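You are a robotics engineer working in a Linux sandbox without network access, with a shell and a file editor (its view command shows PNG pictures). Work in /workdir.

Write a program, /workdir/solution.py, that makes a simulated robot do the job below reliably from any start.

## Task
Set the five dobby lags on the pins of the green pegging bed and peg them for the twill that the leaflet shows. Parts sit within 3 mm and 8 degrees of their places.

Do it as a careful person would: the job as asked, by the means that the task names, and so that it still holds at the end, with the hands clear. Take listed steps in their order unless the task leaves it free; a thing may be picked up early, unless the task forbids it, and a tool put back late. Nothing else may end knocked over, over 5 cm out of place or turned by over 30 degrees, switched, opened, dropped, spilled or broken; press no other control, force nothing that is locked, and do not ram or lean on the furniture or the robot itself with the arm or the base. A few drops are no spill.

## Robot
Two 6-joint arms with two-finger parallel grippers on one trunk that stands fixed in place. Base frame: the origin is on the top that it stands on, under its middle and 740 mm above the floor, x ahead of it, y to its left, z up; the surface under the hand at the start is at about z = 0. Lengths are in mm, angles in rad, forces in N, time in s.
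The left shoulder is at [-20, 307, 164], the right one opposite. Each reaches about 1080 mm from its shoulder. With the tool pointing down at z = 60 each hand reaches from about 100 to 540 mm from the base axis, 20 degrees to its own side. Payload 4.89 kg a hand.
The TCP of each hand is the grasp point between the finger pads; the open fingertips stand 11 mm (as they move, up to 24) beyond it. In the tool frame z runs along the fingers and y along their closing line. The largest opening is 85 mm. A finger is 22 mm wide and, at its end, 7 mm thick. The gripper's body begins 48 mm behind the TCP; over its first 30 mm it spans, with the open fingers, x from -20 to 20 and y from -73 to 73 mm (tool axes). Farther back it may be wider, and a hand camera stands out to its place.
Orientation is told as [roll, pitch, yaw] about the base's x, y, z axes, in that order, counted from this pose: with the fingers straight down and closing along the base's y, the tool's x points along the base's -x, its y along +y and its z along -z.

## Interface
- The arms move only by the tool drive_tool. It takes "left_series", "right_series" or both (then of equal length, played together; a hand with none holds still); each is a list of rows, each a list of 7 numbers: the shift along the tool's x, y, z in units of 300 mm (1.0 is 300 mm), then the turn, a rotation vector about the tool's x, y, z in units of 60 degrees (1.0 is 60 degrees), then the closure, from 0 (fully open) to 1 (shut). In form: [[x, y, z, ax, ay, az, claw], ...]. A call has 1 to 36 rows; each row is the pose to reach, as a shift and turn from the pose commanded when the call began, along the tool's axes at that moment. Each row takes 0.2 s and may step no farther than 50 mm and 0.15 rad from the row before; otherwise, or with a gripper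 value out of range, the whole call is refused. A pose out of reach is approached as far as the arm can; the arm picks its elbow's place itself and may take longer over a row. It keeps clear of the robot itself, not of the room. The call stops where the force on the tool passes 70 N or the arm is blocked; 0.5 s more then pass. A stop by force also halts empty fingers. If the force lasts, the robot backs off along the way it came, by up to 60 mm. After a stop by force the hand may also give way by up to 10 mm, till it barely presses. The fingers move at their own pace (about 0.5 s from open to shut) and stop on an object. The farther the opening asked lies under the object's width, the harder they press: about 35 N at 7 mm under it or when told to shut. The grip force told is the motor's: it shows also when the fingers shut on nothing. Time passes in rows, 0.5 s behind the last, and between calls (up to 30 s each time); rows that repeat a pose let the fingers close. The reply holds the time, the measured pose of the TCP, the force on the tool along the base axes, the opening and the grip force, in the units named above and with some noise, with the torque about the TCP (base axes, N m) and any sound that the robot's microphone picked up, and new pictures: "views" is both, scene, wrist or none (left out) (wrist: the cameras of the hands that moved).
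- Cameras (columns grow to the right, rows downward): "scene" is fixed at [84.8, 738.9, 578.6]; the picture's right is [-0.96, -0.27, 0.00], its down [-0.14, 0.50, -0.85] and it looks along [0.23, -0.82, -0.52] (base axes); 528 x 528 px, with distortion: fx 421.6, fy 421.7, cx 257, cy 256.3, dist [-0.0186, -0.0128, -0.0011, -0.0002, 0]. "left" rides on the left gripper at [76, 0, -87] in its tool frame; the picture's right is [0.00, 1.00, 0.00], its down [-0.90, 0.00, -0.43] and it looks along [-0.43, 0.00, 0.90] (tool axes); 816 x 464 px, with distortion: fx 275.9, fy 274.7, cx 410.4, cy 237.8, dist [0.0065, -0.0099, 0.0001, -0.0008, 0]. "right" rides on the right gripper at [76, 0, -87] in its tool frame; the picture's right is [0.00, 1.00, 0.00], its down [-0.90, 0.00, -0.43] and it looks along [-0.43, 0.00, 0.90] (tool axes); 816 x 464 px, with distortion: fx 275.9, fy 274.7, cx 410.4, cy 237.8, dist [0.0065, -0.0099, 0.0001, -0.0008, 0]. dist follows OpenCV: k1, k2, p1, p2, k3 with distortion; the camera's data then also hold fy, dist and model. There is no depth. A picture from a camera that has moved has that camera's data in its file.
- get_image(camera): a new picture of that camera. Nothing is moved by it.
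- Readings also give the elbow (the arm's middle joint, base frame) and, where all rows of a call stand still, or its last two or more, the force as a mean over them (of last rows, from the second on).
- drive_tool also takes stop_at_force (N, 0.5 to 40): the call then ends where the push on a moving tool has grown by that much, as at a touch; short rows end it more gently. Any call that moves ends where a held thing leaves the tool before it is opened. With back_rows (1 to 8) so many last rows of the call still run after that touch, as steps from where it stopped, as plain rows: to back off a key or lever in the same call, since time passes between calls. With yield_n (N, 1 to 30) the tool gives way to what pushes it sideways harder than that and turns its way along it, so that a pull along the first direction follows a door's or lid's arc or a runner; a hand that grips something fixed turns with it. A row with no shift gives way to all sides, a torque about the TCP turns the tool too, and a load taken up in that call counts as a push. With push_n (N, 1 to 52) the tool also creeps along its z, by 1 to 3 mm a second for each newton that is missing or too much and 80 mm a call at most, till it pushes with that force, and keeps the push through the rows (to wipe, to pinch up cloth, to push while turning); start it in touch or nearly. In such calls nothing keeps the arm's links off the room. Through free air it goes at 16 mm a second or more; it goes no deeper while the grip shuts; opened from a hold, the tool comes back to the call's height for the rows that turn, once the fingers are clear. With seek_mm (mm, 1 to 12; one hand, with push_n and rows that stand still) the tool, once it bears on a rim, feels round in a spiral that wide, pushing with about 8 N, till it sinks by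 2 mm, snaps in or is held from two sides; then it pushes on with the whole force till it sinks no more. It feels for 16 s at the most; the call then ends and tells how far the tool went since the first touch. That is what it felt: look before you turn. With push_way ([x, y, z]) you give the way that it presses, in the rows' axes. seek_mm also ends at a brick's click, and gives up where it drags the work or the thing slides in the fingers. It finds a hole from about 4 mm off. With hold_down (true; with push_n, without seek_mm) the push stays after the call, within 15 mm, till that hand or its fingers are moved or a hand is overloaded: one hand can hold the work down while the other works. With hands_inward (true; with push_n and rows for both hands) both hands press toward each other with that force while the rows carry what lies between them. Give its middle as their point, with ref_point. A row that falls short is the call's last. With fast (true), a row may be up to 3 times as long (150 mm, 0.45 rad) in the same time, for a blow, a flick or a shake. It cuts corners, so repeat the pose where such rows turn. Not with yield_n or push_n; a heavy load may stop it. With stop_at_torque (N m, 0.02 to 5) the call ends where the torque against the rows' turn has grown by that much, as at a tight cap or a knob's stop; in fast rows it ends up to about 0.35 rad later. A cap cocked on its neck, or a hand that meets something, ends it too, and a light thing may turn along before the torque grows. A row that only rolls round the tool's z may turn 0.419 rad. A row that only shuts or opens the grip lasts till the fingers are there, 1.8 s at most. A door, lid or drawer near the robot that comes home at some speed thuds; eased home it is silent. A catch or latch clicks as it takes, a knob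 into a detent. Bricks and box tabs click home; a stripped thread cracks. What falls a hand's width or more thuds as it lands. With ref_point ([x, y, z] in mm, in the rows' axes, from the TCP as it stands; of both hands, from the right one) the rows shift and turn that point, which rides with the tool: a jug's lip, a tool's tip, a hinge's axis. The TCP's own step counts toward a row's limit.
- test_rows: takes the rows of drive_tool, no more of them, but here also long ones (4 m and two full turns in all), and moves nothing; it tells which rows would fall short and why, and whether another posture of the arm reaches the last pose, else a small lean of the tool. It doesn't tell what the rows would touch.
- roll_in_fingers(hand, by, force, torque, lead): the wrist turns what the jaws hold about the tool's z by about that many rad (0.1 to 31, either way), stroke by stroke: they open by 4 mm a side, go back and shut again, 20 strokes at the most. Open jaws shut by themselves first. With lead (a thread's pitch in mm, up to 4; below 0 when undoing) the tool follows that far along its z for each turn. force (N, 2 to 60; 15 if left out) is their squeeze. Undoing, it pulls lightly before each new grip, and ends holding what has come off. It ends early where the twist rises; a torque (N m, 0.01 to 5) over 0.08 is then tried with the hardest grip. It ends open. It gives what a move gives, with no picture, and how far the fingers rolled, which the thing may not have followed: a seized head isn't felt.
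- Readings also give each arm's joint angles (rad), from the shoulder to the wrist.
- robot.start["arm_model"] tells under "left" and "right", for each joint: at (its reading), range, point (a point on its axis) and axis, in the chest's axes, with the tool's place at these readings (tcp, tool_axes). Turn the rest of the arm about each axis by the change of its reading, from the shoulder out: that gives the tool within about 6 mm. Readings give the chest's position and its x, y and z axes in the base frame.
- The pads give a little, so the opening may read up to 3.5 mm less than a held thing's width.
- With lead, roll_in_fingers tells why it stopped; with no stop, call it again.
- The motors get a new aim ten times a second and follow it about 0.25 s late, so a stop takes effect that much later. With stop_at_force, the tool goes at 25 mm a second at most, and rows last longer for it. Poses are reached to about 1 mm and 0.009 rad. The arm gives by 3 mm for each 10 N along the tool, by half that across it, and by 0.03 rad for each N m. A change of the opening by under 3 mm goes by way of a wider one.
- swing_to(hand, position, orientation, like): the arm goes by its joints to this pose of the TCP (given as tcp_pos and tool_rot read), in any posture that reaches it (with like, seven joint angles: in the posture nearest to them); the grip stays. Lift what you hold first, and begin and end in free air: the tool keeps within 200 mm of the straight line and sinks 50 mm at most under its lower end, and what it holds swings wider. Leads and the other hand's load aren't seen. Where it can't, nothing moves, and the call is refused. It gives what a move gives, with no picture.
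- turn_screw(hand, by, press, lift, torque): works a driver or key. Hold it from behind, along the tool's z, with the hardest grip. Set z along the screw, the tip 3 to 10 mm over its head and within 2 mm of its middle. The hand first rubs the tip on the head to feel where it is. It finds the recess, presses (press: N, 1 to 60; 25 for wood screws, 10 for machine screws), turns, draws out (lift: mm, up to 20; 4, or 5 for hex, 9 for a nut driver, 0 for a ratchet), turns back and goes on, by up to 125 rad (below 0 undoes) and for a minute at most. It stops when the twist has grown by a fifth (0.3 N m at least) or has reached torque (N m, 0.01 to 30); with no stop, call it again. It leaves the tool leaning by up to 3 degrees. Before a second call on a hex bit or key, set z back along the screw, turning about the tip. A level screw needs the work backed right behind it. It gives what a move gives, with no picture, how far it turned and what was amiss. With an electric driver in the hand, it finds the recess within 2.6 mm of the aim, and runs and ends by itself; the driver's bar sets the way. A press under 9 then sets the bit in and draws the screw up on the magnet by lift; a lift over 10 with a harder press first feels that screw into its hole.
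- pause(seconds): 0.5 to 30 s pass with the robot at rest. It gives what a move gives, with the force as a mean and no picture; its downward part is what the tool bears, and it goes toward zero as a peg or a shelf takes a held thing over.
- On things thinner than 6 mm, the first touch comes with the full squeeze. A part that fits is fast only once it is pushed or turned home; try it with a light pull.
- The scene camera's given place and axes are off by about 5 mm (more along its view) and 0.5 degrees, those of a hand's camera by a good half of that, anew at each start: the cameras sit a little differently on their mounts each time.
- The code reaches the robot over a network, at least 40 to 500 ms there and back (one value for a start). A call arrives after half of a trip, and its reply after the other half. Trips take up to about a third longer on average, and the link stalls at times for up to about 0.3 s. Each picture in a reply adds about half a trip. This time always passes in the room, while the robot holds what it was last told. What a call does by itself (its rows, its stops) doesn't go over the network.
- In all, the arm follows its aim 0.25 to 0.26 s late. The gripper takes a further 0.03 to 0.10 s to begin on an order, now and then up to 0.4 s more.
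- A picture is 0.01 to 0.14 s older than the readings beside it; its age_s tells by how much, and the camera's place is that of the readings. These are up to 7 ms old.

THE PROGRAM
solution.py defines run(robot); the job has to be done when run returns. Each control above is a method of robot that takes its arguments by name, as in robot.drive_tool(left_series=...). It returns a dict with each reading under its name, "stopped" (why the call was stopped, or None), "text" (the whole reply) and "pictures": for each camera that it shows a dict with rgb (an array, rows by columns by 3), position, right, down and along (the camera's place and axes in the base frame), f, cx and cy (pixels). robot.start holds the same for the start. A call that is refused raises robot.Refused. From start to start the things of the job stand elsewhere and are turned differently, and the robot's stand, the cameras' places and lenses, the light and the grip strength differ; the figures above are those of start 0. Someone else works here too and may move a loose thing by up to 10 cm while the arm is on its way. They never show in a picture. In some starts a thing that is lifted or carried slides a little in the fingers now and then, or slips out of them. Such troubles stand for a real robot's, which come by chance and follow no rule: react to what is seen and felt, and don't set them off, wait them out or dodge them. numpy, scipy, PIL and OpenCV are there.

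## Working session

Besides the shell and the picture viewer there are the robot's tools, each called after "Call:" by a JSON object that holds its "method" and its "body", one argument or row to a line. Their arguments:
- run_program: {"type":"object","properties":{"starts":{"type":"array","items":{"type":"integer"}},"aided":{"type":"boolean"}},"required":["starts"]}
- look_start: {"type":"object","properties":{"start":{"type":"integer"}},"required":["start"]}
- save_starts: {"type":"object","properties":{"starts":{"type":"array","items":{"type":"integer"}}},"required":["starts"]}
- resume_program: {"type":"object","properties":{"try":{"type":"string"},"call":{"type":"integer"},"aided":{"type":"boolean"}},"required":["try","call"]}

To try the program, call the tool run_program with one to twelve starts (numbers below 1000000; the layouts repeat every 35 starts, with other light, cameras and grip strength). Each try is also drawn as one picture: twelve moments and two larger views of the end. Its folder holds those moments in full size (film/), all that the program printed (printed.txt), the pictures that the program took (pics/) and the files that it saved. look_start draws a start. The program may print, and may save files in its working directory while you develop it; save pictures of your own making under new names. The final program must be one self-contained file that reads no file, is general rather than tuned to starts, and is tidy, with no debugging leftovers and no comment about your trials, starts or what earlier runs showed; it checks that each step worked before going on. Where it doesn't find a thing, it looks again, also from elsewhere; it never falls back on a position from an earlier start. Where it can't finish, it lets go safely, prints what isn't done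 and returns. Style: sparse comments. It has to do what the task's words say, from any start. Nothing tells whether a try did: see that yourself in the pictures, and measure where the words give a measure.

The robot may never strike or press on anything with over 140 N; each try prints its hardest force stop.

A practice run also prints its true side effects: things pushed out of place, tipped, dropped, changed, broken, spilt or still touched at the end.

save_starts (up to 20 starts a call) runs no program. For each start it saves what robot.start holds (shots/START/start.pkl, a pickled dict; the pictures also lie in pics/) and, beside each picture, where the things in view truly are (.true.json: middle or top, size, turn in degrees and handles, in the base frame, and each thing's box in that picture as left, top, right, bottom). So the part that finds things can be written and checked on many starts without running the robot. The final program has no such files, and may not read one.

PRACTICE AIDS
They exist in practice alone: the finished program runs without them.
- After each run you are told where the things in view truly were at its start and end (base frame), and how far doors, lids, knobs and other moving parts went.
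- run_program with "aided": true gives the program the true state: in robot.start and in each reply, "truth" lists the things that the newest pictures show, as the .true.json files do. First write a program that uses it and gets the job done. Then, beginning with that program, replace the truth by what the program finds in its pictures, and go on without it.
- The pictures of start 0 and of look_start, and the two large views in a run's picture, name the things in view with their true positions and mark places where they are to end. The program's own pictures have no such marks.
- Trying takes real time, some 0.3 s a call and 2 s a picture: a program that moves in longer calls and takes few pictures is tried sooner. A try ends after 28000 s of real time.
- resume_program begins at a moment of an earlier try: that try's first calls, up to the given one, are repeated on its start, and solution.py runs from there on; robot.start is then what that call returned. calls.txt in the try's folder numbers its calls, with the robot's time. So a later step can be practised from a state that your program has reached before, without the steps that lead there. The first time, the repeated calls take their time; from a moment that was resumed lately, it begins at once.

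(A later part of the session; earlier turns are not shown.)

```bash
cd /workdir && cat src/f_parts.py src/m_motion.py
```

```text
# ---------------------------------------------------------------- parts and how to hold them

TIP = 23.8
TIP_OUTLINE = np.array([(-11, 0, TIP - 2.5), (-8.5, 0, TIP), (8.5, 0, TIP), (11, 0, TIP - 2.5)])


def tip_height(T):
    return apply(T, TIP_OUTLINE)[..., 2].min(-1)


def tool_turns(leans, yaws, roll=0.0):
    """Poses of the tool with the middle of its fingertips at the origin."""
    poses = np.tile(np.eye(4), (len(leans), 1, 1))
    poses[:, :3, :3] = Rotation.from_euler("xyz", np.c_[np.full(len(leans), roll), leans, yaws]).as_matrix()
    return poses @ TOOL_DOWN @ pose((0, 0, -TIP))


def combinations(*values):
    return np.array(list(product(*values)), float).T


def both_ways(*values):
    return (0,) + values + tuple(-v for v in values)


def heading(v):
    return np.arctan2(v[1], v[0])


@dataclass(eq=False)
class Part:
    """A lag or a peg. Its pose is in the base frame or, while it is held, in the tool frame."""
    colour: str
    T: np.ndarray
    tries: int = 0

    def at(self, T):
        return replace(self, T=T)

    def seen_from(self, T):
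        return self.at(np.linalg.inv(T) @ self.T)

    @property
    def core(self):
        return apply(self.T, self.ends)

    @property
    def axis(self):
        return unit(self.core[1] - self.core[0])

    @property
    def middle(self):
        return self.core.mean(0)

    @property
    def pieces(self):
        return [apply(self.T, piece) for piece in self.shape]

    def meets(self, other):
        """Whether the two are so near that they must be one."""
        return type(self) is type(other) and segment_distance(*self.core, *other.core) < self.radius

    def matches(self, other):
        """Whether the other lies as this one does, end for end or not."""
        off = min(norm(self.core - ends).max() for ends in (other.core, other.core[::-1]))
        return self.colour == other.colour and off < 2.7 and self.T[:3, 2] @ other.T[:3, 2] > 0.99

    def way_out(self):
        """The shift that takes it out from under the rims of the robot's feet."""
        offsets = (np.linspace(*self.core, 40)[:, None] - POSTS) * (1, 1, 0)
        depth = POST_RADII + self.radius - norm(offsets)
        k = np.unravel_index(depth.argmax(), depth.shape)
        return unit(offsets[k]) * max(depth[k], 0)

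    def level_lean(self):
        """The lean of the tool at which the held part lies level."""
        x, y, z = self.axis
        return 0 if abs(y) > 0.7 else np.arctan(z / (x + 1e-9))

    def cover(self, views):
        return overlap(views, self.T, self.shape, self.colour)

    def refit(self, views, reaches, spread):
        return self.at(refine(self.T, self.marks(views), reaches, spread)[0])


class Lag(Part):
    shape, ends, radius, width = LAG, [(-101, 0, -8), (101, 0, -8)], 15, 24
    spins, depth, ledge = (0, np.pi), 15, -16
    spots = [(10, -55, 115), (10, 55, 115)]

    def solid(self):
        return Solid(self.T, LAG_LOW, LAG_HIGH - Z)

    def marks(self, views):
        return lambda T, reach: lag_holes(views)(T, reach) + lag_edges(views)(T, reach)

    def look_yaws(self):
        return heading(self.axis) + combinations(self.spins, both_ways(0.35, 0.7)).sum(0)

    def grasps(self):
        """Groups of tool poses with their costs, and the width that the fingers will shut on."""
        along, deep, lean, yaw = combinations(both_ways(14, 28, 45, 65, 85, 100, 109), (10, 7),
                                              both_ways(0.3, 0.55), self.spins)
        turns = tool_turns(lean, yaw)
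        poses = shifted(turns, np.outer(along, X) - np.outer(deep + 3 * np.abs(lean) + tip_height(turns), Z))
        costs = (along / 45) ** 2 + (10 - deep) / 2 + 4 * np.abs(lean)
        level = frame(self.middle, self.axis, np.cross(self.axis, np.cross(Z, self.axis)))
        if abs(self.T[2, 1]) > 0.9:
            yield level @ pose((0, 0, 13)) @ poses, costs, 16
        else:
            yield self.T @ poses, costs, self.width
            if abs(self.T[2, 1]) > 0.2:
                yield level @ pose((0, 0, 8)) @ poses, costs + 6, 29

    def gripped(self):
        """The pose in the tool frame that the shutting fingers bring it to."""
        along = unit(self.axis * (1, 0, 1))
        face = max((np.cross(along, Y), np.cross(Y, along), Y, -Y), key=self.T[:3, 2].dot)
        return self.at(frame(self.middle * (1, 0, 1), along, face) @ pose((0, 0, 8)))

    def followed(self, view, others):
        """The held lag as the view shows it, or None if it cannot be made out."""
        pads = view.tool @ pose((0, 0, TIP - 5))
        T, fits = max((refine(pads @ pose(rpy=(0, pitch, 0)) @ np.linalg.inv(pads) @ self.T, lag_edges([view]),
                              (10, 6, 3, 2), (2, 1, 2, 0, 0.1, 0.01)) for pitch in both_ways(0.25, 0.5)),
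                      key=lambda fit: fit[1])
        debug("  pitch", fits, difference(self.T, T))  # DEBUG
        seen = self.at(T) if fits > 0.6 and apart(T, self.T)[1] > 0.08 else self
        seen = seen.refit([view], (8, 5, 3, 2), (2, 0, 2, 0, 0.01, 0))
        if seen.cover([view]) < 0.6:
            return None
        return seen if norm(seen.core - self.core).max() > 3.5 else self

    def sits(self, views):
        seen = self.refit(views, (5, 3, 2), (0.7, 0.7, 4, 0, 0.05, 0))
        covers = [overlap(views, seen.T @ pose((x, 0, 0)), LAG, "wood") for x in both_ways(28)]
        debug("  sits", difference(self.T, seen.T), np.array(covers))  # DEBUG
        return self.matches(seen) and covers[0] > max(0.7, max(covers) - 0.02)

    def tipping_roll(self):
        """The roll of the tool at which the held lag falls flat when it is let go."""
        return 0.8 * (abs(self.T[1, 2]) > 0.7)

    def at_rest(self, floor):
        return self.at(frame((*self.middle[:2], floor + 16), self.axis, Z))


class Peg(Part):
    shape, ends, radius, width = PEG, [(0, 0, -8), (0, 0, 13)], 6.5, 2 * HEAD_RADIUS
    spins, depth, ledge = np.arange(24) * np.pi / 12, SHANK, 0
    spots = [(35, -65, 80), (35, 65, 80)]

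    def solid(self):
        return Solid(self.T, (0, 0, -SHANK + 5), (0, 0, HEAD - 4), HEAD_RADIUS)

    def marks(self, views):
        return peg_edges(views, self.colour)

    def look_yaws(self):
        return self.spins[::2]

    def grasps(self):
        """Groups of tool poses with their costs, and the width that the fingers will shut on."""
        def placed(point, offset, lean, yaw, deep=5):
            turns = tool_turns(lean, yaw)
            way = np.c_[np.cos(yaw), np.sin(yaw), 0 * yaw]
            return shifted(turns, point + offset[:, None] * way - np.outer(deep + tip_height(turns), Z))

        ahead = heading(self.axis)
        if abs(self.axis[2]) > 0.97:
            offset, lean, yaw, skew = combinations(both_ways(3, 6), both_ways(0.3, 0.6), self.spins, [0])
            costs = 4 * np.abs(lean)
        else:
            offset, lean, yaw, skew = combinations(
                both_ways(2, 4, 6, 8), both_ways(0.3, 0.6, 0.7, 0.79, 0.87, 0.96, 1.05), (ahead, ahead + np.pi),
                both_ways(0.25))
            costs = np.abs(lean) + 8 * np.abs(skew)
        poses = placed(apply(self.T, [9 * Z])[0], offset, lean, yaw + skew)
        line = apply(np.linalg.inv(poses) @ self.T, np.outer(np.arange(0.25, 16, 0.5), Z))
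        on_pad = (np.abs(line[..., 0]) < 10) & (line[..., 2] < TIP - 1)
        contact = on_pad.sum(1) / 2
        off_centre = np.abs((line[..., 0] * on_pad).sum(1)) / (on_pad.sum(1) + 1e-6)
        costs = costs + 0.5 * np.maximum(11 - contact, 0) + 0.12 * off_centre
        yield poses[contact > 5], costs[contact > 5], self.width

        # Any grip will do to move it to an open spot.
        lying = abs(self.axis[2]) < 0.6
        offset, lean, yaw, deep = combinations(both_ways(2.5, 5, 7), [0] if lying else (0.6, -0.6), self.spins,
                                               (5, 2.5) if lying else (2, -6))
        costs = 4 + np.abs(offset) / 5 + 4 * np.abs(np.cos(yaw)) + (5 - deep) / 2
        yield placed(self.middle, offset, lean, ahead + yaw, deep), costs, 32 if lying else 22

    def gripped(self):
        """The pose in the tool frame that the shutting fingers bring it to."""
        if abs(self.axis[1]) > 0.7:
            return self
        head, axis = apply(self.T, [9 * Z])[0] * (1, 0, 1), unit(self.axis * (1, 0, 1))
        return self.at(frame(head - 9 * axis, np.cross(Y, axis), axis))

    def followed(self, view, others):
        """The held peg, or None if it has slid. Dark pixels and its glossy top tell nothing."""
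        view.hide([other.pieces[0] for other in others] + [apply(self.T, turned((5, HEAD)))])
        shape = np.zeros(view.size[::-1], np.uint8)
        for piece in self.pieces:
            view.fill(shape, piece, 1)
        away = cv2.distanceTransform(1 - shape, cv2.DIST_L2, 3) - cv2.distanceTransform(shape, cv2.DIST_L2, 3)
        like, lit = view.layer(self.colour), ramp(view.layer("rgb")[..., 1], 35, 55)
        bare, stray = (away < -2) * (like < 0.1) * lit, (away > 4) & (away < 20) & (like > 0.7)
        debug("  slide", (view.free() * bare).sum() / shape.sum(), (view.free() * stray).sum() / shape.sum())  # DEBUG
        return self if (view.free() * (bare + stray)).sum() < 0.17 * shape.sum() else None

    def sits(self, views):
        colour = "bluish" if self.colour == "blue" else self.colour  # the wood around dulls it
        T = refine(self.T, peg_edges(views, colour, PEG[:1]), (5, 3, 2), (1, 1, 2, 0, 0, 0))[0]
        debug("  sits", difference(self.T, T)[:3], overlap(views, T, PEG[:1], colour))  # DEBUG
        return self.matches(self.at(T)) and overlap(views, T, PEG[:1], colour) > 0.75

    def tipping_roll(self):
        return 0

    def at_rest(self, floor):
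        return self.at(frame((*self.T[:2, 3], floor + HEAD_RADIUS), -Z, self.axis * (1, 1, 0) + 1e-6 * X))


# ---------------------------------------------------------------- motion

FLOOR = 62  # all that lies or stands on the bench is lower than this
PARKS = [(angle, (470, 380), (400, 340), (340, 340)) for angle in (22, 8, -6, -19, -30, 45, 70)] + [
    (angle, (360, 480), (340, 420), (320, 340)) for angle in (22, -6, -30, -50, 45, 70)]


def other_hand(hand):
    return HANDS[hand == "left"]


def half_space(axis, at):
    """Everything beyond the plane where axis . point = at."""
    return Solid(frame(axis * at, np.roll(axis, 1), axis), (-4000, -4000, 0), (4000, 4000, 4000))


def back_wall(x):
    """The wall behind the bench, with its shelf and the slanting struts under that."""
    slant = unit((0.64, 0, 0.77))
    return [half_space(X, x), Solid(pose(), (x - 230, -4000, 720), (x, 4000, 2000)),
            half_space(slant, slant @ (x, 0, 590))]


def room_solids(leaflet, side_wall=None):
    """The leaflet with its stand, the wall to the right and the wall behind."""
    if leaflet is None:
        return [Solid(pose(), (380, -700, 0), (900, 700, 280)), half_space(-Y, 500), *back_wall(625)]
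    half = SHEET_WIDTH / 2
    return [Solid(leaflet @ SHEET, (-half, -20, -90), (half, SHEET_HEIGHT, 0)),
            Solid(leaflet, (80, -half, 0), (200, half, 130)),
            half_space(-Y, max(500, 600 - leaflet[1, 3]) if side_wall is None else -side_wall),
            *back_wall(leaflet[0, 3] + 195)]


def straight(A, B, step=42):
    """Poses from A (left out) to B along a line."""
    length, angle = apart(A, B)
    share = np.linspace(0, 1, int(max(length / step, angle / 0.12)) + 2)[1:, None]
    T = np.tile(A, (len(share), 1, 1))
    turn = Rotation.from_matrix(A[:3, :3].T @ B[:3, :3]).as_rotvec()
    T[:, :3, :3] = A[:3, :3] @ Rotation.from_rotvec(share * turn).as_matrix()
    return shifted(T, share * (B - A)[:3, 3])


def above(T, load=None):
    """The tool's poses lifted to the height of free travel, square to the fingers' closing line."""
    low = apply(T, gripper_points(20, 16))[..., 2].min(-1)
    if load is not None:
        low = np.minimum(low, apply(T, load.core)[..., 2].min(-1) - load.radius)
    up = Z - T[..., 2:3, 1] * T[..., :3, 1]
    return shifted(T, up * (np.maximum(FLOOR + 4 - low, 0) / up[..., 2])[..., None])


class Arm:
    """One arm: its commanded pose, its grip, and paths that keep clear of the room."""

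    def __init__(self, bot, hand):
        self.bot, self.hand = bot, hand
        self.aim = self.pose
        self.claw = 0.0
        self.load = None
        self.failures = []

    @property
    def pose(self):
        return measured_pose(self.bot.reply, self.hand)

    @property
    def opening(self):
        return self.bot.reply[self.hand + "_opening"]

    @property
    def force(self):
        return np.array(self.bot.reply[self.hand + "_contact_force"])

    @property
    def joints(self):
        return joints(self.bot.reply, self.hand)

    @property
    def links(self):
        return forward(self.hand, self.joints)[1:]

    @property
    def other(self):
        return self.bot.arms[other_hand(self.hand)]

    def gaps(self, q, opening=85, load=None, other=None):
        """Room to spare at the joint angles q, to all there is; the last column is the hand's to the floor.

        The load's pose is given in the tool frame. Of several postures of the other arm the best counts.
        """
        T, a, b = forward(self.hand, q)
        i, j, gap = SELF_GAPS
        own = segment_distance(a[:, i], b[:, i], a[:, j], b[:, j]) - RADII[i] - RADII[j] - gap
        trunk = segment_distance(a[:, 2:, None], b[:, 2:, None], *TRUNK[:2]) - RADII[2:, None] - TRUNK[2] - 6
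        share = np.linspace(0, 1, 7)[:, None]
        points = [(a[:, 3:9, None] * share + b[:, 3:9, None] * (1 - share)).reshape(len(q), -1, 3),
                  apply(T, gripper_points(10 * round(opening / 10), 16))]
        radii = [np.repeat(RADII[3:9] + 8, 7), np.zeros(points[1].shape[1])]
        own, trunk = own.min(1), trunk.min((1, 2))
        across = np.full((len(q), 1), 99.0) if other is None else link_gap((a[:, None], b[:, None]), other) - 38
        if load is not None:
            points.append(apply(T, load.core[0] * share + load.core[1] * (1 - share)))
            radii.append(np.full(7, load.radius))
            c, d = points[2][:, :1], points[2][:, -1:]
            own = np.minimum(own, (segment_distance(a[:, :7], b[:, :7], c, d) - RADII[:7] - load.radius).min(1))
            posts = np.c_[segment_distance(c, d, POSTS, POSTS + 100 * Z) - POST_RADII,
                          segment_distance(c, d, *TRUNK[:2]) - 25]
            trunk = np.minimum(trunk, posts.min(1) - load.radius)
            if other is not None:
                across = np.minimum(across, (segment_distance(c[:, None], d[:, None], *other) - RADII).min(-1)
                                    - load.radius - 10)
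        points, radii = np.concatenate(points, 1), np.concatenate(radii)
        solids = [(s.distance(points) - radii).min(1) - 10 for s in self.bot.room]
        heights = points[..., 2] - radii - FLOOR
        return np.stack([own, trunk, *solids, across.max(1), heights[:, :42].min(1) + 15, heights[:, 42:].min(1)], 1)

    def spare(self, poses, opening=85, load=None, other=None, low=False):
        """The least room to spare at each pose; low poses may lie under the floor of free travel."""
        q = inverse(self.hand, poses)
        ok = ~np.isnan(q).any(1)
        result = np.full(len(poses), -999.0)
        if ok.any():
            result[ok] = self.gaps(q[ok], opening, load)[:, :-1 if low else None].min(1)
        ok = result > 0
        if other is not None and ok.any():
            result[ok] = self.gaps(q[ok], opening, load, other)[:, :-1 if low else None].min(1)
        return result

    def effort(self, poses, start=None):
        change = inverse(self.hand, poses) - (self.joints if start is None else start)
        return np.nan_to_num(np.abs(change) @ (1.5, 1, 1, 1, 1.5, 0.5), nan=99)

    def dislike(self, poses):
        """A cost for being near poses at which something went wrong."""
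        return sum(ramp(length, 60, 30) * (0.7 + 2.5 * ramp(angle, 0.7, 0.25))
                   for length, angle in (apart(poses, T) for T in self.failures))

    def leg(self, A, B, by_joints):
        """Twice as many poses from A to B as rows are needed, turning as the joints would."""
        qa, qb = inverse(self.hand, np.array([A, B]), slack=0.06)
        if np.isnan(qa + qb).any():
            return None

        def poses(n):
            share = np.linspace(0, 1, n + 1)[:, None]
            T = forward(self.hand, qa + share * (qb - qa))[0]
            if not by_joints:
                T[:, :3, 3] = A[:3, 3] + share * (B - A)[:3, 3]
            return T

        trial = poses(16)
        lengths, angles = apart(trial[1:], trial[:-1])
        return poses(2 * int(16 * max(lengths.max() / 44, angles.max() / 0.122) + 1))

    def route(self, goal, other, start=None):
        """Rows from the commanded pose to the goal, or None."""
        start = self.aim if start is None else start
        opening = max(self.opening, 85 * (1 - self.claw))
        ends = inverse(self.hand, np.array([start, goal]), slack=0.06)
        if np.isnan(ends).any():
            return None
        first, last = self.gaps(ends, opening, self.load, other)
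        if last[:-1].min() < -1.5:
            return None
        least = np.minimum(0, np.minimum(first, last) - 1)

        def clear(A, B):
            for by_joints in (False, True):
                T = self.leg(A, B, by_joints)
                if T is None:
                    return None
                q = inverse(self.hand, T, slack=0.06)
                if np.abs(np.diff(q, axis=0)).max() < 0.3 and (
                        self.gaps(q, opening, self.load, other) >= least).all():
                    return T[2::2]
            return None

        def through(*stops):
            legs = []
            for A, B in zip((start,) + stops, stops + (goal,)):
                legs.append(clear(A, B))
                if legs[-1] is None:
                    return None
            return np.concatenate(legs)

        def ways():
            yield ()
            for z in (170, 260, 380):
                high = [shifted(T, Z * max(z - T[2, 3], 0)) for T in (start, goal)]
                yield from ((high[0],), (high[1],), tuple(high))
            random = np.random.default_rng(0)
            for k in range(150):
                hub = ends.mean(0) + random.normal(size=6) * (0.4, 0.25, 0.3, 0.3, 0.2, 0.6)
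                hub = forward(self.hand, np.clip(hub, JOINT_LOW, JOINT_HIGH))[0]
                if self.spare(hub[None], opening, self.load, other)[0] > 0:
                    yield (hub,) if k % 2 else (shifted(start, 90 * Z), hub, shifted(goal, 90 * Z))

        return next((rows for rows in (through(*stops) for stops in ways()) if rows is not None), None)

    def parks(self):
        """Poses to wait at, the best first: in each direction the first that there is room for."""
        poses = np.array([pose(shoulder(self.hand) * (1, 1, 0), (0, 0, SIDE[self.hand] * np.radians(angle)))
                          @ tool_pose((reach, 0, z)) for angle, *rings in PARKS for reach, z in rings])
        ok = ((self.spare(poses) > 0) & (self.dislike(poses) < 2)).reshape(len(PARKS), -1)
        return poses[(ok & (ok.cumsum(1) == 1)).ravel()]

    def parked_links(self):
        return forward(self.hand, inverse(self.hand, self.parks()))[1:]

    def go_to_park(self, goal):
        if apart(goal, self.aim)[0] > 10:
            rows = self.route(goal, self.other.links)
            if rows is None:
                return False
            self.drive(rows)
        if self.bot.reply["stopped"] and apart(goal, self.pose)[0] > 10:
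            self.failures.append(goal)
        return apart(goal, self.pose)[0] < 15

    def park(self):
        return any(self.go_to_park(goal) for goal in self.parks())

    def travel(self, goal, then=(), look=False):
        """Goes to the goal through free air; the other arm makes way for that and for the poses in then."""
        needed = forward(self.hand, inverse(self.hand, np.array([goal, *then]), slack=0.06))[1:]

        def way(other):
            return self.route(goal, other) if (link_gap(needed, other) > 37).all() else None

        rows = way(self.other.links)
        for retreat in (False, True):
            if rows is None and (not retreat or self.park()):
                for park in self.other.parks():
                    found = way(forward(self.other.hand, inverse(self.other.hand, park))[1:])
                    if found is not None and self.other.go_to_park(park):
                        rows = found
                        break
        view = None if rows is None else self.drive(rows, look=look)
        if apart(self.pose, goal)[0] > 10 or apart(self.pose, goal)[1] > 0.05 or (look and view is None):
            self.failures.append(goal)
            raise Trouble(f"the {self.hand} hand did not get to its goal")
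        return view

    def drive(self, poses, look=False, **options):
        """Runs through the poses, one a row; gives the picture at their end if asked."""
        poses = np.concatenate([poses] + [poses[-1:]] * look)
        while len(poses):
            steps = np.linalg.inv(self.aim) @ poses[:36]
            turns = Rotation.from_matrix(steps[:, :3, :3]).as_rotvec()
            n = next((k for k, turn in enumerate(turns) if norm(turn) > 2), len(steps))
            rows = np.c_[steps[:n, :3, 3] / 300, turns[:n] / (np.pi / 3), np.full(n, self.claw)].tolist()
            if look and n == len(poses):
                options["views"] = "wrist"
            self.bot.reply = self.bot.robot.drive_tool(**{self.hand + "_series": rows}, **options)
            if not self.follow(poses[n - 1], options):
                return None
            poses = poses[n:]
        return self.bot.view(self.hand, self.bot.reply) if look else None

    def follow(self, target, options):
        """Keeps track of the commanded pose, which the measured one shows only in steps."""
        stopped, pose_now = self.bot.reply["stopped"], self.pose
        pressed = norm(self.force) > 3
        way = (target - self.aim)[:3, 3]
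        length, angle = apart(target, pose_now)
        if stopped and "stop_at_force" in options and norm(way) > 1:
            gone = (pose_now[:3, 3] - 0.3 * self.force * pressed - self.aim[:3, 3]) @ unit(way)
            self.aim = shifted(target, unit(way) * (min(gone, norm(way)) - norm(way)))
        elif stopped or "push_n" in options or (not pressed and (length > 9 or angle > 0.045)):
            self.aim = pose_now
            return False
        else:
            gain = np.repeat([min(0.25 + norm(way) / 800, 0.6), 0.2], 3) * (not pressed)
            self.aim = target @ nudge(gain * difference(target, pose_now))
        return not stopped

    def slide(self, goal, step=42, **options):
        return self.drive(straight(self.aim, goal, step), **options)

    def feel(self, goal, force, step=4):
        """Goes toward the goal till something is in the way; tells how far short of it the hand stays."""
        way = unit((goal - self.aim)[:3, 3])
        self.slide(goal, step, stop_at_force=force)
        return (goal - self.pose)[:3, 3] @ way

    def settle(self, goal):
        for _ in range(3):
            length, angle = apart(self.pose, goal)
            if length > 0.8 or angle > 0.006:
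                self.aim = self.aim @ nudge(0.7 * difference(self.aim, self.pose))
                self.drive(goal[None])

    def rise(self, look=False):
        """Lifts the hand and its load to the height of free travel."""
        return self.slide(above(self.aim, self.load), 12, look=look)

    def grip(self, opening):
        self.claw = 1 - opening / 85
        self.drive(self.aim[None])


class Bot:
    def __init__(self, robot):
        self.robot, self.reply = robot, robot.start
        self.cameras = {name: Camera() for name in HANDS + ("scene",)}
        self.room = room_solids(None)
        self.arms = {hand: Arm(self, hand) for hand in HANDS}

    def view(self, name, reply=None):
        if reply is None:
            reply = dict(self.reply, pictures=self.robot.get_image(camera=name)["pictures"])
        return View(name, reply, self.cameras[name])
```

```bash
cd /workdir && cat src/n_plan.py
```

```text
# ---------------------------------------------------------------- what is where

@dataclass(eq=False)
class Place:
    """Where a part belongs, in the bed's frame."""
    kind: type
    colour: str
    at: tuple
    name: str
    filled: bool = False


class Bench:
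    """What is known of the things on the bench."""

    def __init__(self):
        self.area = self.bed = self.rack = self.board = None
        self.places = [Place(Lag, "wood", (0, y, LAG_TOP), f"lag {row + 1}") for row, y in enumerate(ROW_Y)]
        self.loose = []

    def seat(self, place):
        return place.kind(place.colour, self.bed @ pose(place.at))

    def seated(self, kind=Part):
        return [self.seat(p) for p in self.places if p.filled and issubclass(p.kind, kind)]

    def open_places(self, part):
        """Those that the part can go to now: pegs wait till all lags are set."""
        waiting = [p for p in self.places if not p.filled]
        return [p for p in waiting if p.colour == part.colour and p.kind is waiting[0].kind]

    def solids(self, without=None):
        """All that a hand may meet low down; flat tops are set a little low, as they may be skimmed."""
        solids = [Solid(self.bed, (-122, -110, -9), (122, 110, BED_TOP - 1.5))]
        solids += [Solid(self.bed @ pose(pin), (0, 0, 0), (0, 0, 11), 3.5) for pin in PINS]
        if self.board is not None:
            solids.append(Solid(self.board, (-121, -136, -9), (121, 136, PLATE - 1.5)))
        if self.rack is not None:
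            solids.append(Solid(self.rack, (-95, -125, -33), (95, 125, PLATE - RACK_TOP - 1.5)))
            solids += [Solid(self.rack, (-80, y - 11, -33), (80, y + 11, -0.5)) for y in RACK_HOLES[:4, 1]]
        return solids + [part.solid() for part in self.seated() + self.loose if part is not without]

    def floor(self, points):
        """The height of the bench, or of the board where that lies."""
        return 0 * points[..., 2] if self.board is None else PLATE * within(self.board, points, (120, 135))

    def in_the_way(self, part):
        """Whether it lies over one of the places to be filled next."""
        waiting = [self.seat(p) for p in self.places if not p.filled]
        return any(segment_distance(*seat.core, *part.core) < seat.radius + part.radius + 8
                   for seat in waiting if type(seat) is type(waiting[0]))

    def shows_seated(self, place, views):
        for view in views:
            view.hide([self.seat(p).pieces[0] for p in self.places if p.filled and p.kind is Peg and p is not place])
        return self.seat(place).sits(views)

    def enter(self, part):
        """Lists a part that was seen, instead of what was known there."""
        same = [p for p in self.loose if p.meets(part)]
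        part.tries = max(p.tries for p in same + [part])
        self.loose = [p for p in self.loose if p not in same]
        for place in self.places:
            if self.seat(place).matches(part):
                place.filled = True
                return
        self.loose.append(part)

    def notice(self, views, area, kinds=(Lag, Peg)):
        """Renews the list of loose parts from what the views show of the area; gives the parts seen."""
        def shown(part):
            return area.holds(part.middle) and sum(
                v.sample(v.free(area.leaflet), part.middle) > 0.99 for v in views) > 1

        found = find_lags(views, area, self.bed, self.seated(Lag)) if Lag in kinds else []
        found += find_pegs(views, area, self.seated(Peg)) if Peg in kinds else []
        found = [part for part in found if shown(part) or not nearest(self.loose, part, 30)]
        self.loose = [p for p in self.loose if not (isinstance(p, kinds) and shown(p) and p.cover(views) < 0.3)]
        for part in found:
            self.enter(part)
        return found


def nearest(parts, part, reach):
    near = [p for p in parts if p.colour == part.colour and norm(p.middle - part.middle) < reach]
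    return min(near, key=lambda p: norm(p.middle - part.middle), default=None)


# ---------------------------------------------------------------- choosing grasps

@dataclass
class Stop:
    """A pose at which an arm takes a part or lets it go."""
    cost: float
    arm: Arm
    T: np.ndarray
    opening: float
    width: float
    place: Place = None


def clearance(points, solids):
    """The least distance of each set of points from the solids and the bench, up to 5 mm."""
    result = np.minimum(points[..., 2].min(1) + 1.5, 5)
    owner, column = np.nonzero(points[..., 2] < 80)
    points = points[owner, column]
    low, high = points.min(0, initial=9999) - 5, points.max(0, initial=-9999) + 5
    for solid in solids:
        if (solid.centre + solid.extent > low).all() and (solid.centre - solid.extent < high).all():
            near = np.flatnonzero(np.abs(points[:, 0] - solid.centre[0]) < solid.extent[0] + 5)
            near = near[(np.abs(points[near, 1:] - solid.centre[1:]) < solid.extent[1:] + 5).all(1)]
            np.minimum.at(result, owner[near], solid.distance(points[near]))
    return result


@lru_cache(None)
def swept_points(opening, width):
    """Points on the gripper as it is open and as it holds a part."""
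    fingers = [skin(*box, 4) for box in gripper_boxes(width)[:8]]
    return np.vstack([gripper_points(opening, 4), *fingers])


def stops(arm, poses, costs, opening, width, solids, load=None, start=None, extra=np.zeros((0, 3)), places=None):
    """Yields the poses at which the arm has room to work, the cheapest first."""
    points = np.vstack([swept_points(opening, width), extra])
    effort = arm.effort(poses, start)
    costs = costs + 0.1 * effort + arm.dislike(above(poses)) + np.maximum(-SIDE[arm.hand] * poses[:, 1, 3], 0) / 400
    order = [k for k in np.argsort(costs) if effort[k] < 99]
    ready, other = [], arm.other.parked_links()
    for first in range(0, len(order), 24):
        chunk = np.array(order[first:first + 24])
        while ready and ready[0][0] <= costs[chunk[0]]:
            yield heapq.heappop(ready)[2]
        spare = np.minimum(arm.spare(poses[chunk], opening, load, other, low=True),
                           arm.spare(above(poses[chunk], load), opening, load, other))
        chunk, spare = chunk[spare > 0], spare[spare > 0]
        for k, gap, clear in zip(chunk, spare, clearance(apply(poses[chunk], points), solids) if len(chunk) else []):
            if clear > 0.2:
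                cost = costs[k] + 1.5 * max(2.5 - clear, 0) + 0.3 * (5 - clear) + 0.4 * max(3 - gap, 0)
                heapq.heappush(ready, (cost, k, Stop(cost, arm, poses[k], opening, width, places and places[k])))
    yield from (stop for _, _, stop in sorted(ready))


def way_in(bench, arm, held, places, solids, start=None):
    """The best pose at which to let a held part into one of the places, or None."""
    short = max(held.ledge + 0.7 - tip_height(np.linalg.inv(held.T)), 0)
    if not places or short > 5:
        return None
    places, spins = zip(*product(places, held.spins))
    poses = np.array([bench.bed @ pose(np.add(p.at, short * Z), (0, 0, spin)) for p, spin in zip(places, spins)])
    costs = np.full(len(poses), 0.25 * short)
    return next(stops(arm, poses @ np.linalg.inv(held.T), costs, held.width + 5, held.width, solids, held, start,
                      places=places), None)


def ways_aside(bench, arm, held, width, solids, start=None):
    """Yields poses at which to lay a held part down in an open spot."""
    x, y, yaw = combinations(np.arange(190, bench.area.high[0] - 240, 50), np.arange(-500, 501, 50),
                             np.arange(12) * np.pi / 6)
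    spots = np.c_[x, y, bench.floor(np.c_[x, y, 0 * x])]
    room = np.min([s.distance(spots + 9 * Z) for s in solids if s.centre[2] + s.extent[2] > PLATE], 0)
    turns = tool_turns(0 * yaw + np.clip(held.level_lean(), -0.6, 0.6), yaw, held.tipping_roll())
    low = apply(turns[0], np.vstack([swept_points(width + 8, width), *held.pieces]))[:, 2].min()
    poses = shifted(turns, spots + (0.5 - low) * Z - apply(turns, [held.middle])[:, 0] * (1, 1, 0))
    margin = np.vstack([held.core[0] * t + held.core[1] * (1 - t) + 22 * np.outer([1, -1], way) @ turns[0, :3, :3]
                        for t in np.linspace(0, 1, 20) for way in (X, Y)])
    costs = (140 - np.minimum(room, 140)) / 25 + norm(spots - (330, 0, 0)) / 300
    return stops(arm, poses[room > 35], costs[room > 35], width + 8, width, solids, held, start, margin)


def best_grasp(part, arms, solids, onward, suits=lambda poses, width: np.full(len(poses), True)):
    """The cheapest grasp together with what onward(arm, held part, width, joints) makes of it, or None."""
    lists = [stops(arm, poses[ok], costs[ok] + extra, width + margin, width, solids)
             for poses, costs, width in part.grasps() for ok in [suits(poses, width)] if ok.any()
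             for arm in arms for margin, extra in ((18, 0), (8, 1), (4.5, 2.5))]
    best, total, known = None, np.inf, {}
    for grasp in heapq.merge(*lists, key=lambda stop: stop.cost):
        held = part.seen_from(grasp.T).gripped()
        key = (grasp.arm, tuple(np.round(held.core.ravel())))
        if grasp.cost + 0.5 > total or len(known) > (40 if best is None else 12):
            break
        if key not in known:
            known[key] = then = onward(grasp.arm, held, grasp.width, inverse(grasp.arm.hand, grasp.T))
            if then is not None and grasp.cost + then.cost < total:
                best, total = replace(grasp, place=then.place), grasp.cost + then.cost
    return best


def direct_grasp(bench, part, arms, solids):
    """A grasp with which the part can be put straight into a place."""
    def suits(poses, width):
        central = norm(apply(poses, [TIP * Z])[:, 0] - part.middle) < 90
        return (width == part.width) & central & (poses[:, :3, 2] @ part.T[:3, 2] < -0.55)

    places = bench.open_places(part)
    return best_grasp(part, arms, solids, lambda arm, held, width, start: way_in(
        bench, arm, held, places, solids, start), suits) if places else None


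def choose_grasp(bench, part, arms, solids):
    """A direct grasp if there is one, else one with which to lay the part where it is easier to take."""
    def suits(poses, width):
        return np.abs([part.seen_from(T).level_lean() for T in poses]) < 1.05

    def aside(arm, held, width, start):
        return next(ways_aside(bench, arm, held, width, solids, start), None)

    return direct_grasp(bench, part, arms, solids) or best_grasp(part, arms, solids, aside, suits)


def choose_spot(bench, arm, width, arms):
    """Where to lay the held part down, if it may be so that it can be taken on from there."""
    solids = bench.solids()
    spots = list(islice(ways_aside(bench, arm, arm.load, width, solids), 30))
    for spot in spots:
        part = arm.load.at(spot.T @ arm.load.T)
        part = part.at_rest(bench.floor(part.middle))
        if not bench.open_places(part) or direct_grasp(bench, part, arms, solids):
            return spot
    return spots[0] if spots else None


def choose_push(bench, part, arms, solids):
    """Where to set the fingers and how far to move them, to push the part to where it can be taken; or None.

    The fingers push shut, or astride a lag with one of them in the gap beside it.
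    """
    points = np.vstack([np.vstack(part.pieces), part.middle])
    ways = [sign * unit(axis * (1, 1, 0)) for axis in (part.axis, bench.bed[:3, 0]) for sign in (1, -1)]
    for length, way in product((45, 70, 100, 135, 170, 210, 250), ways):
        steps = np.outer(np.linspace(0, length, length // 8), way)
        if norm(way) < 0.5 or clearance(points + steps[:, None], solids).min() < -2:
            continue
        behind = part.middle + way * (((points - part.middle) @ way).min() - 15) - 2 * Z
        options = []
        for arm, (opening, sides) in product(arms, ((0, both_ways(2, 4)), (29, (18, 20, 22, -18, -20, -22)))):
            side, flip = combinations(sides, (0, np.pi))
            turns = tool_turns(0 * side, heading(way) + flip)
            for stop in stops(arm, shifted(turns, behind + side[:, None] * turns[:, :3, 1]), 0 * side, opening,
                              opening, solids):
                path = shifted(np.tile(stop.T, (len(steps), 1, 1)), steps)
                clear = clearance(apply(path, gripper_points(opening, 4)), solids).min()
                reached = arm.spare(np.vstack([path, above(path)]), opening, None, arm.other.parked_links(), low=True)
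                if clear > 0.2 and reached.min() > 0:
                    options.append(replace(stop, cost=stop.cost - clear))
        moved = part.at(shifted(part.T, steps[-1] - 4 * way))
        if clearance(np.vstack(moved.pieces)[None] - 3 * Z, solids)[0] > 0:
            moved = moved.at_rest(bench.floor(moved.middle))
        if options and choose_grasp(bench, moved, arms, solids):
            return min(options, key=lambda stop: stop.cost), steps[-1]
    return None
```

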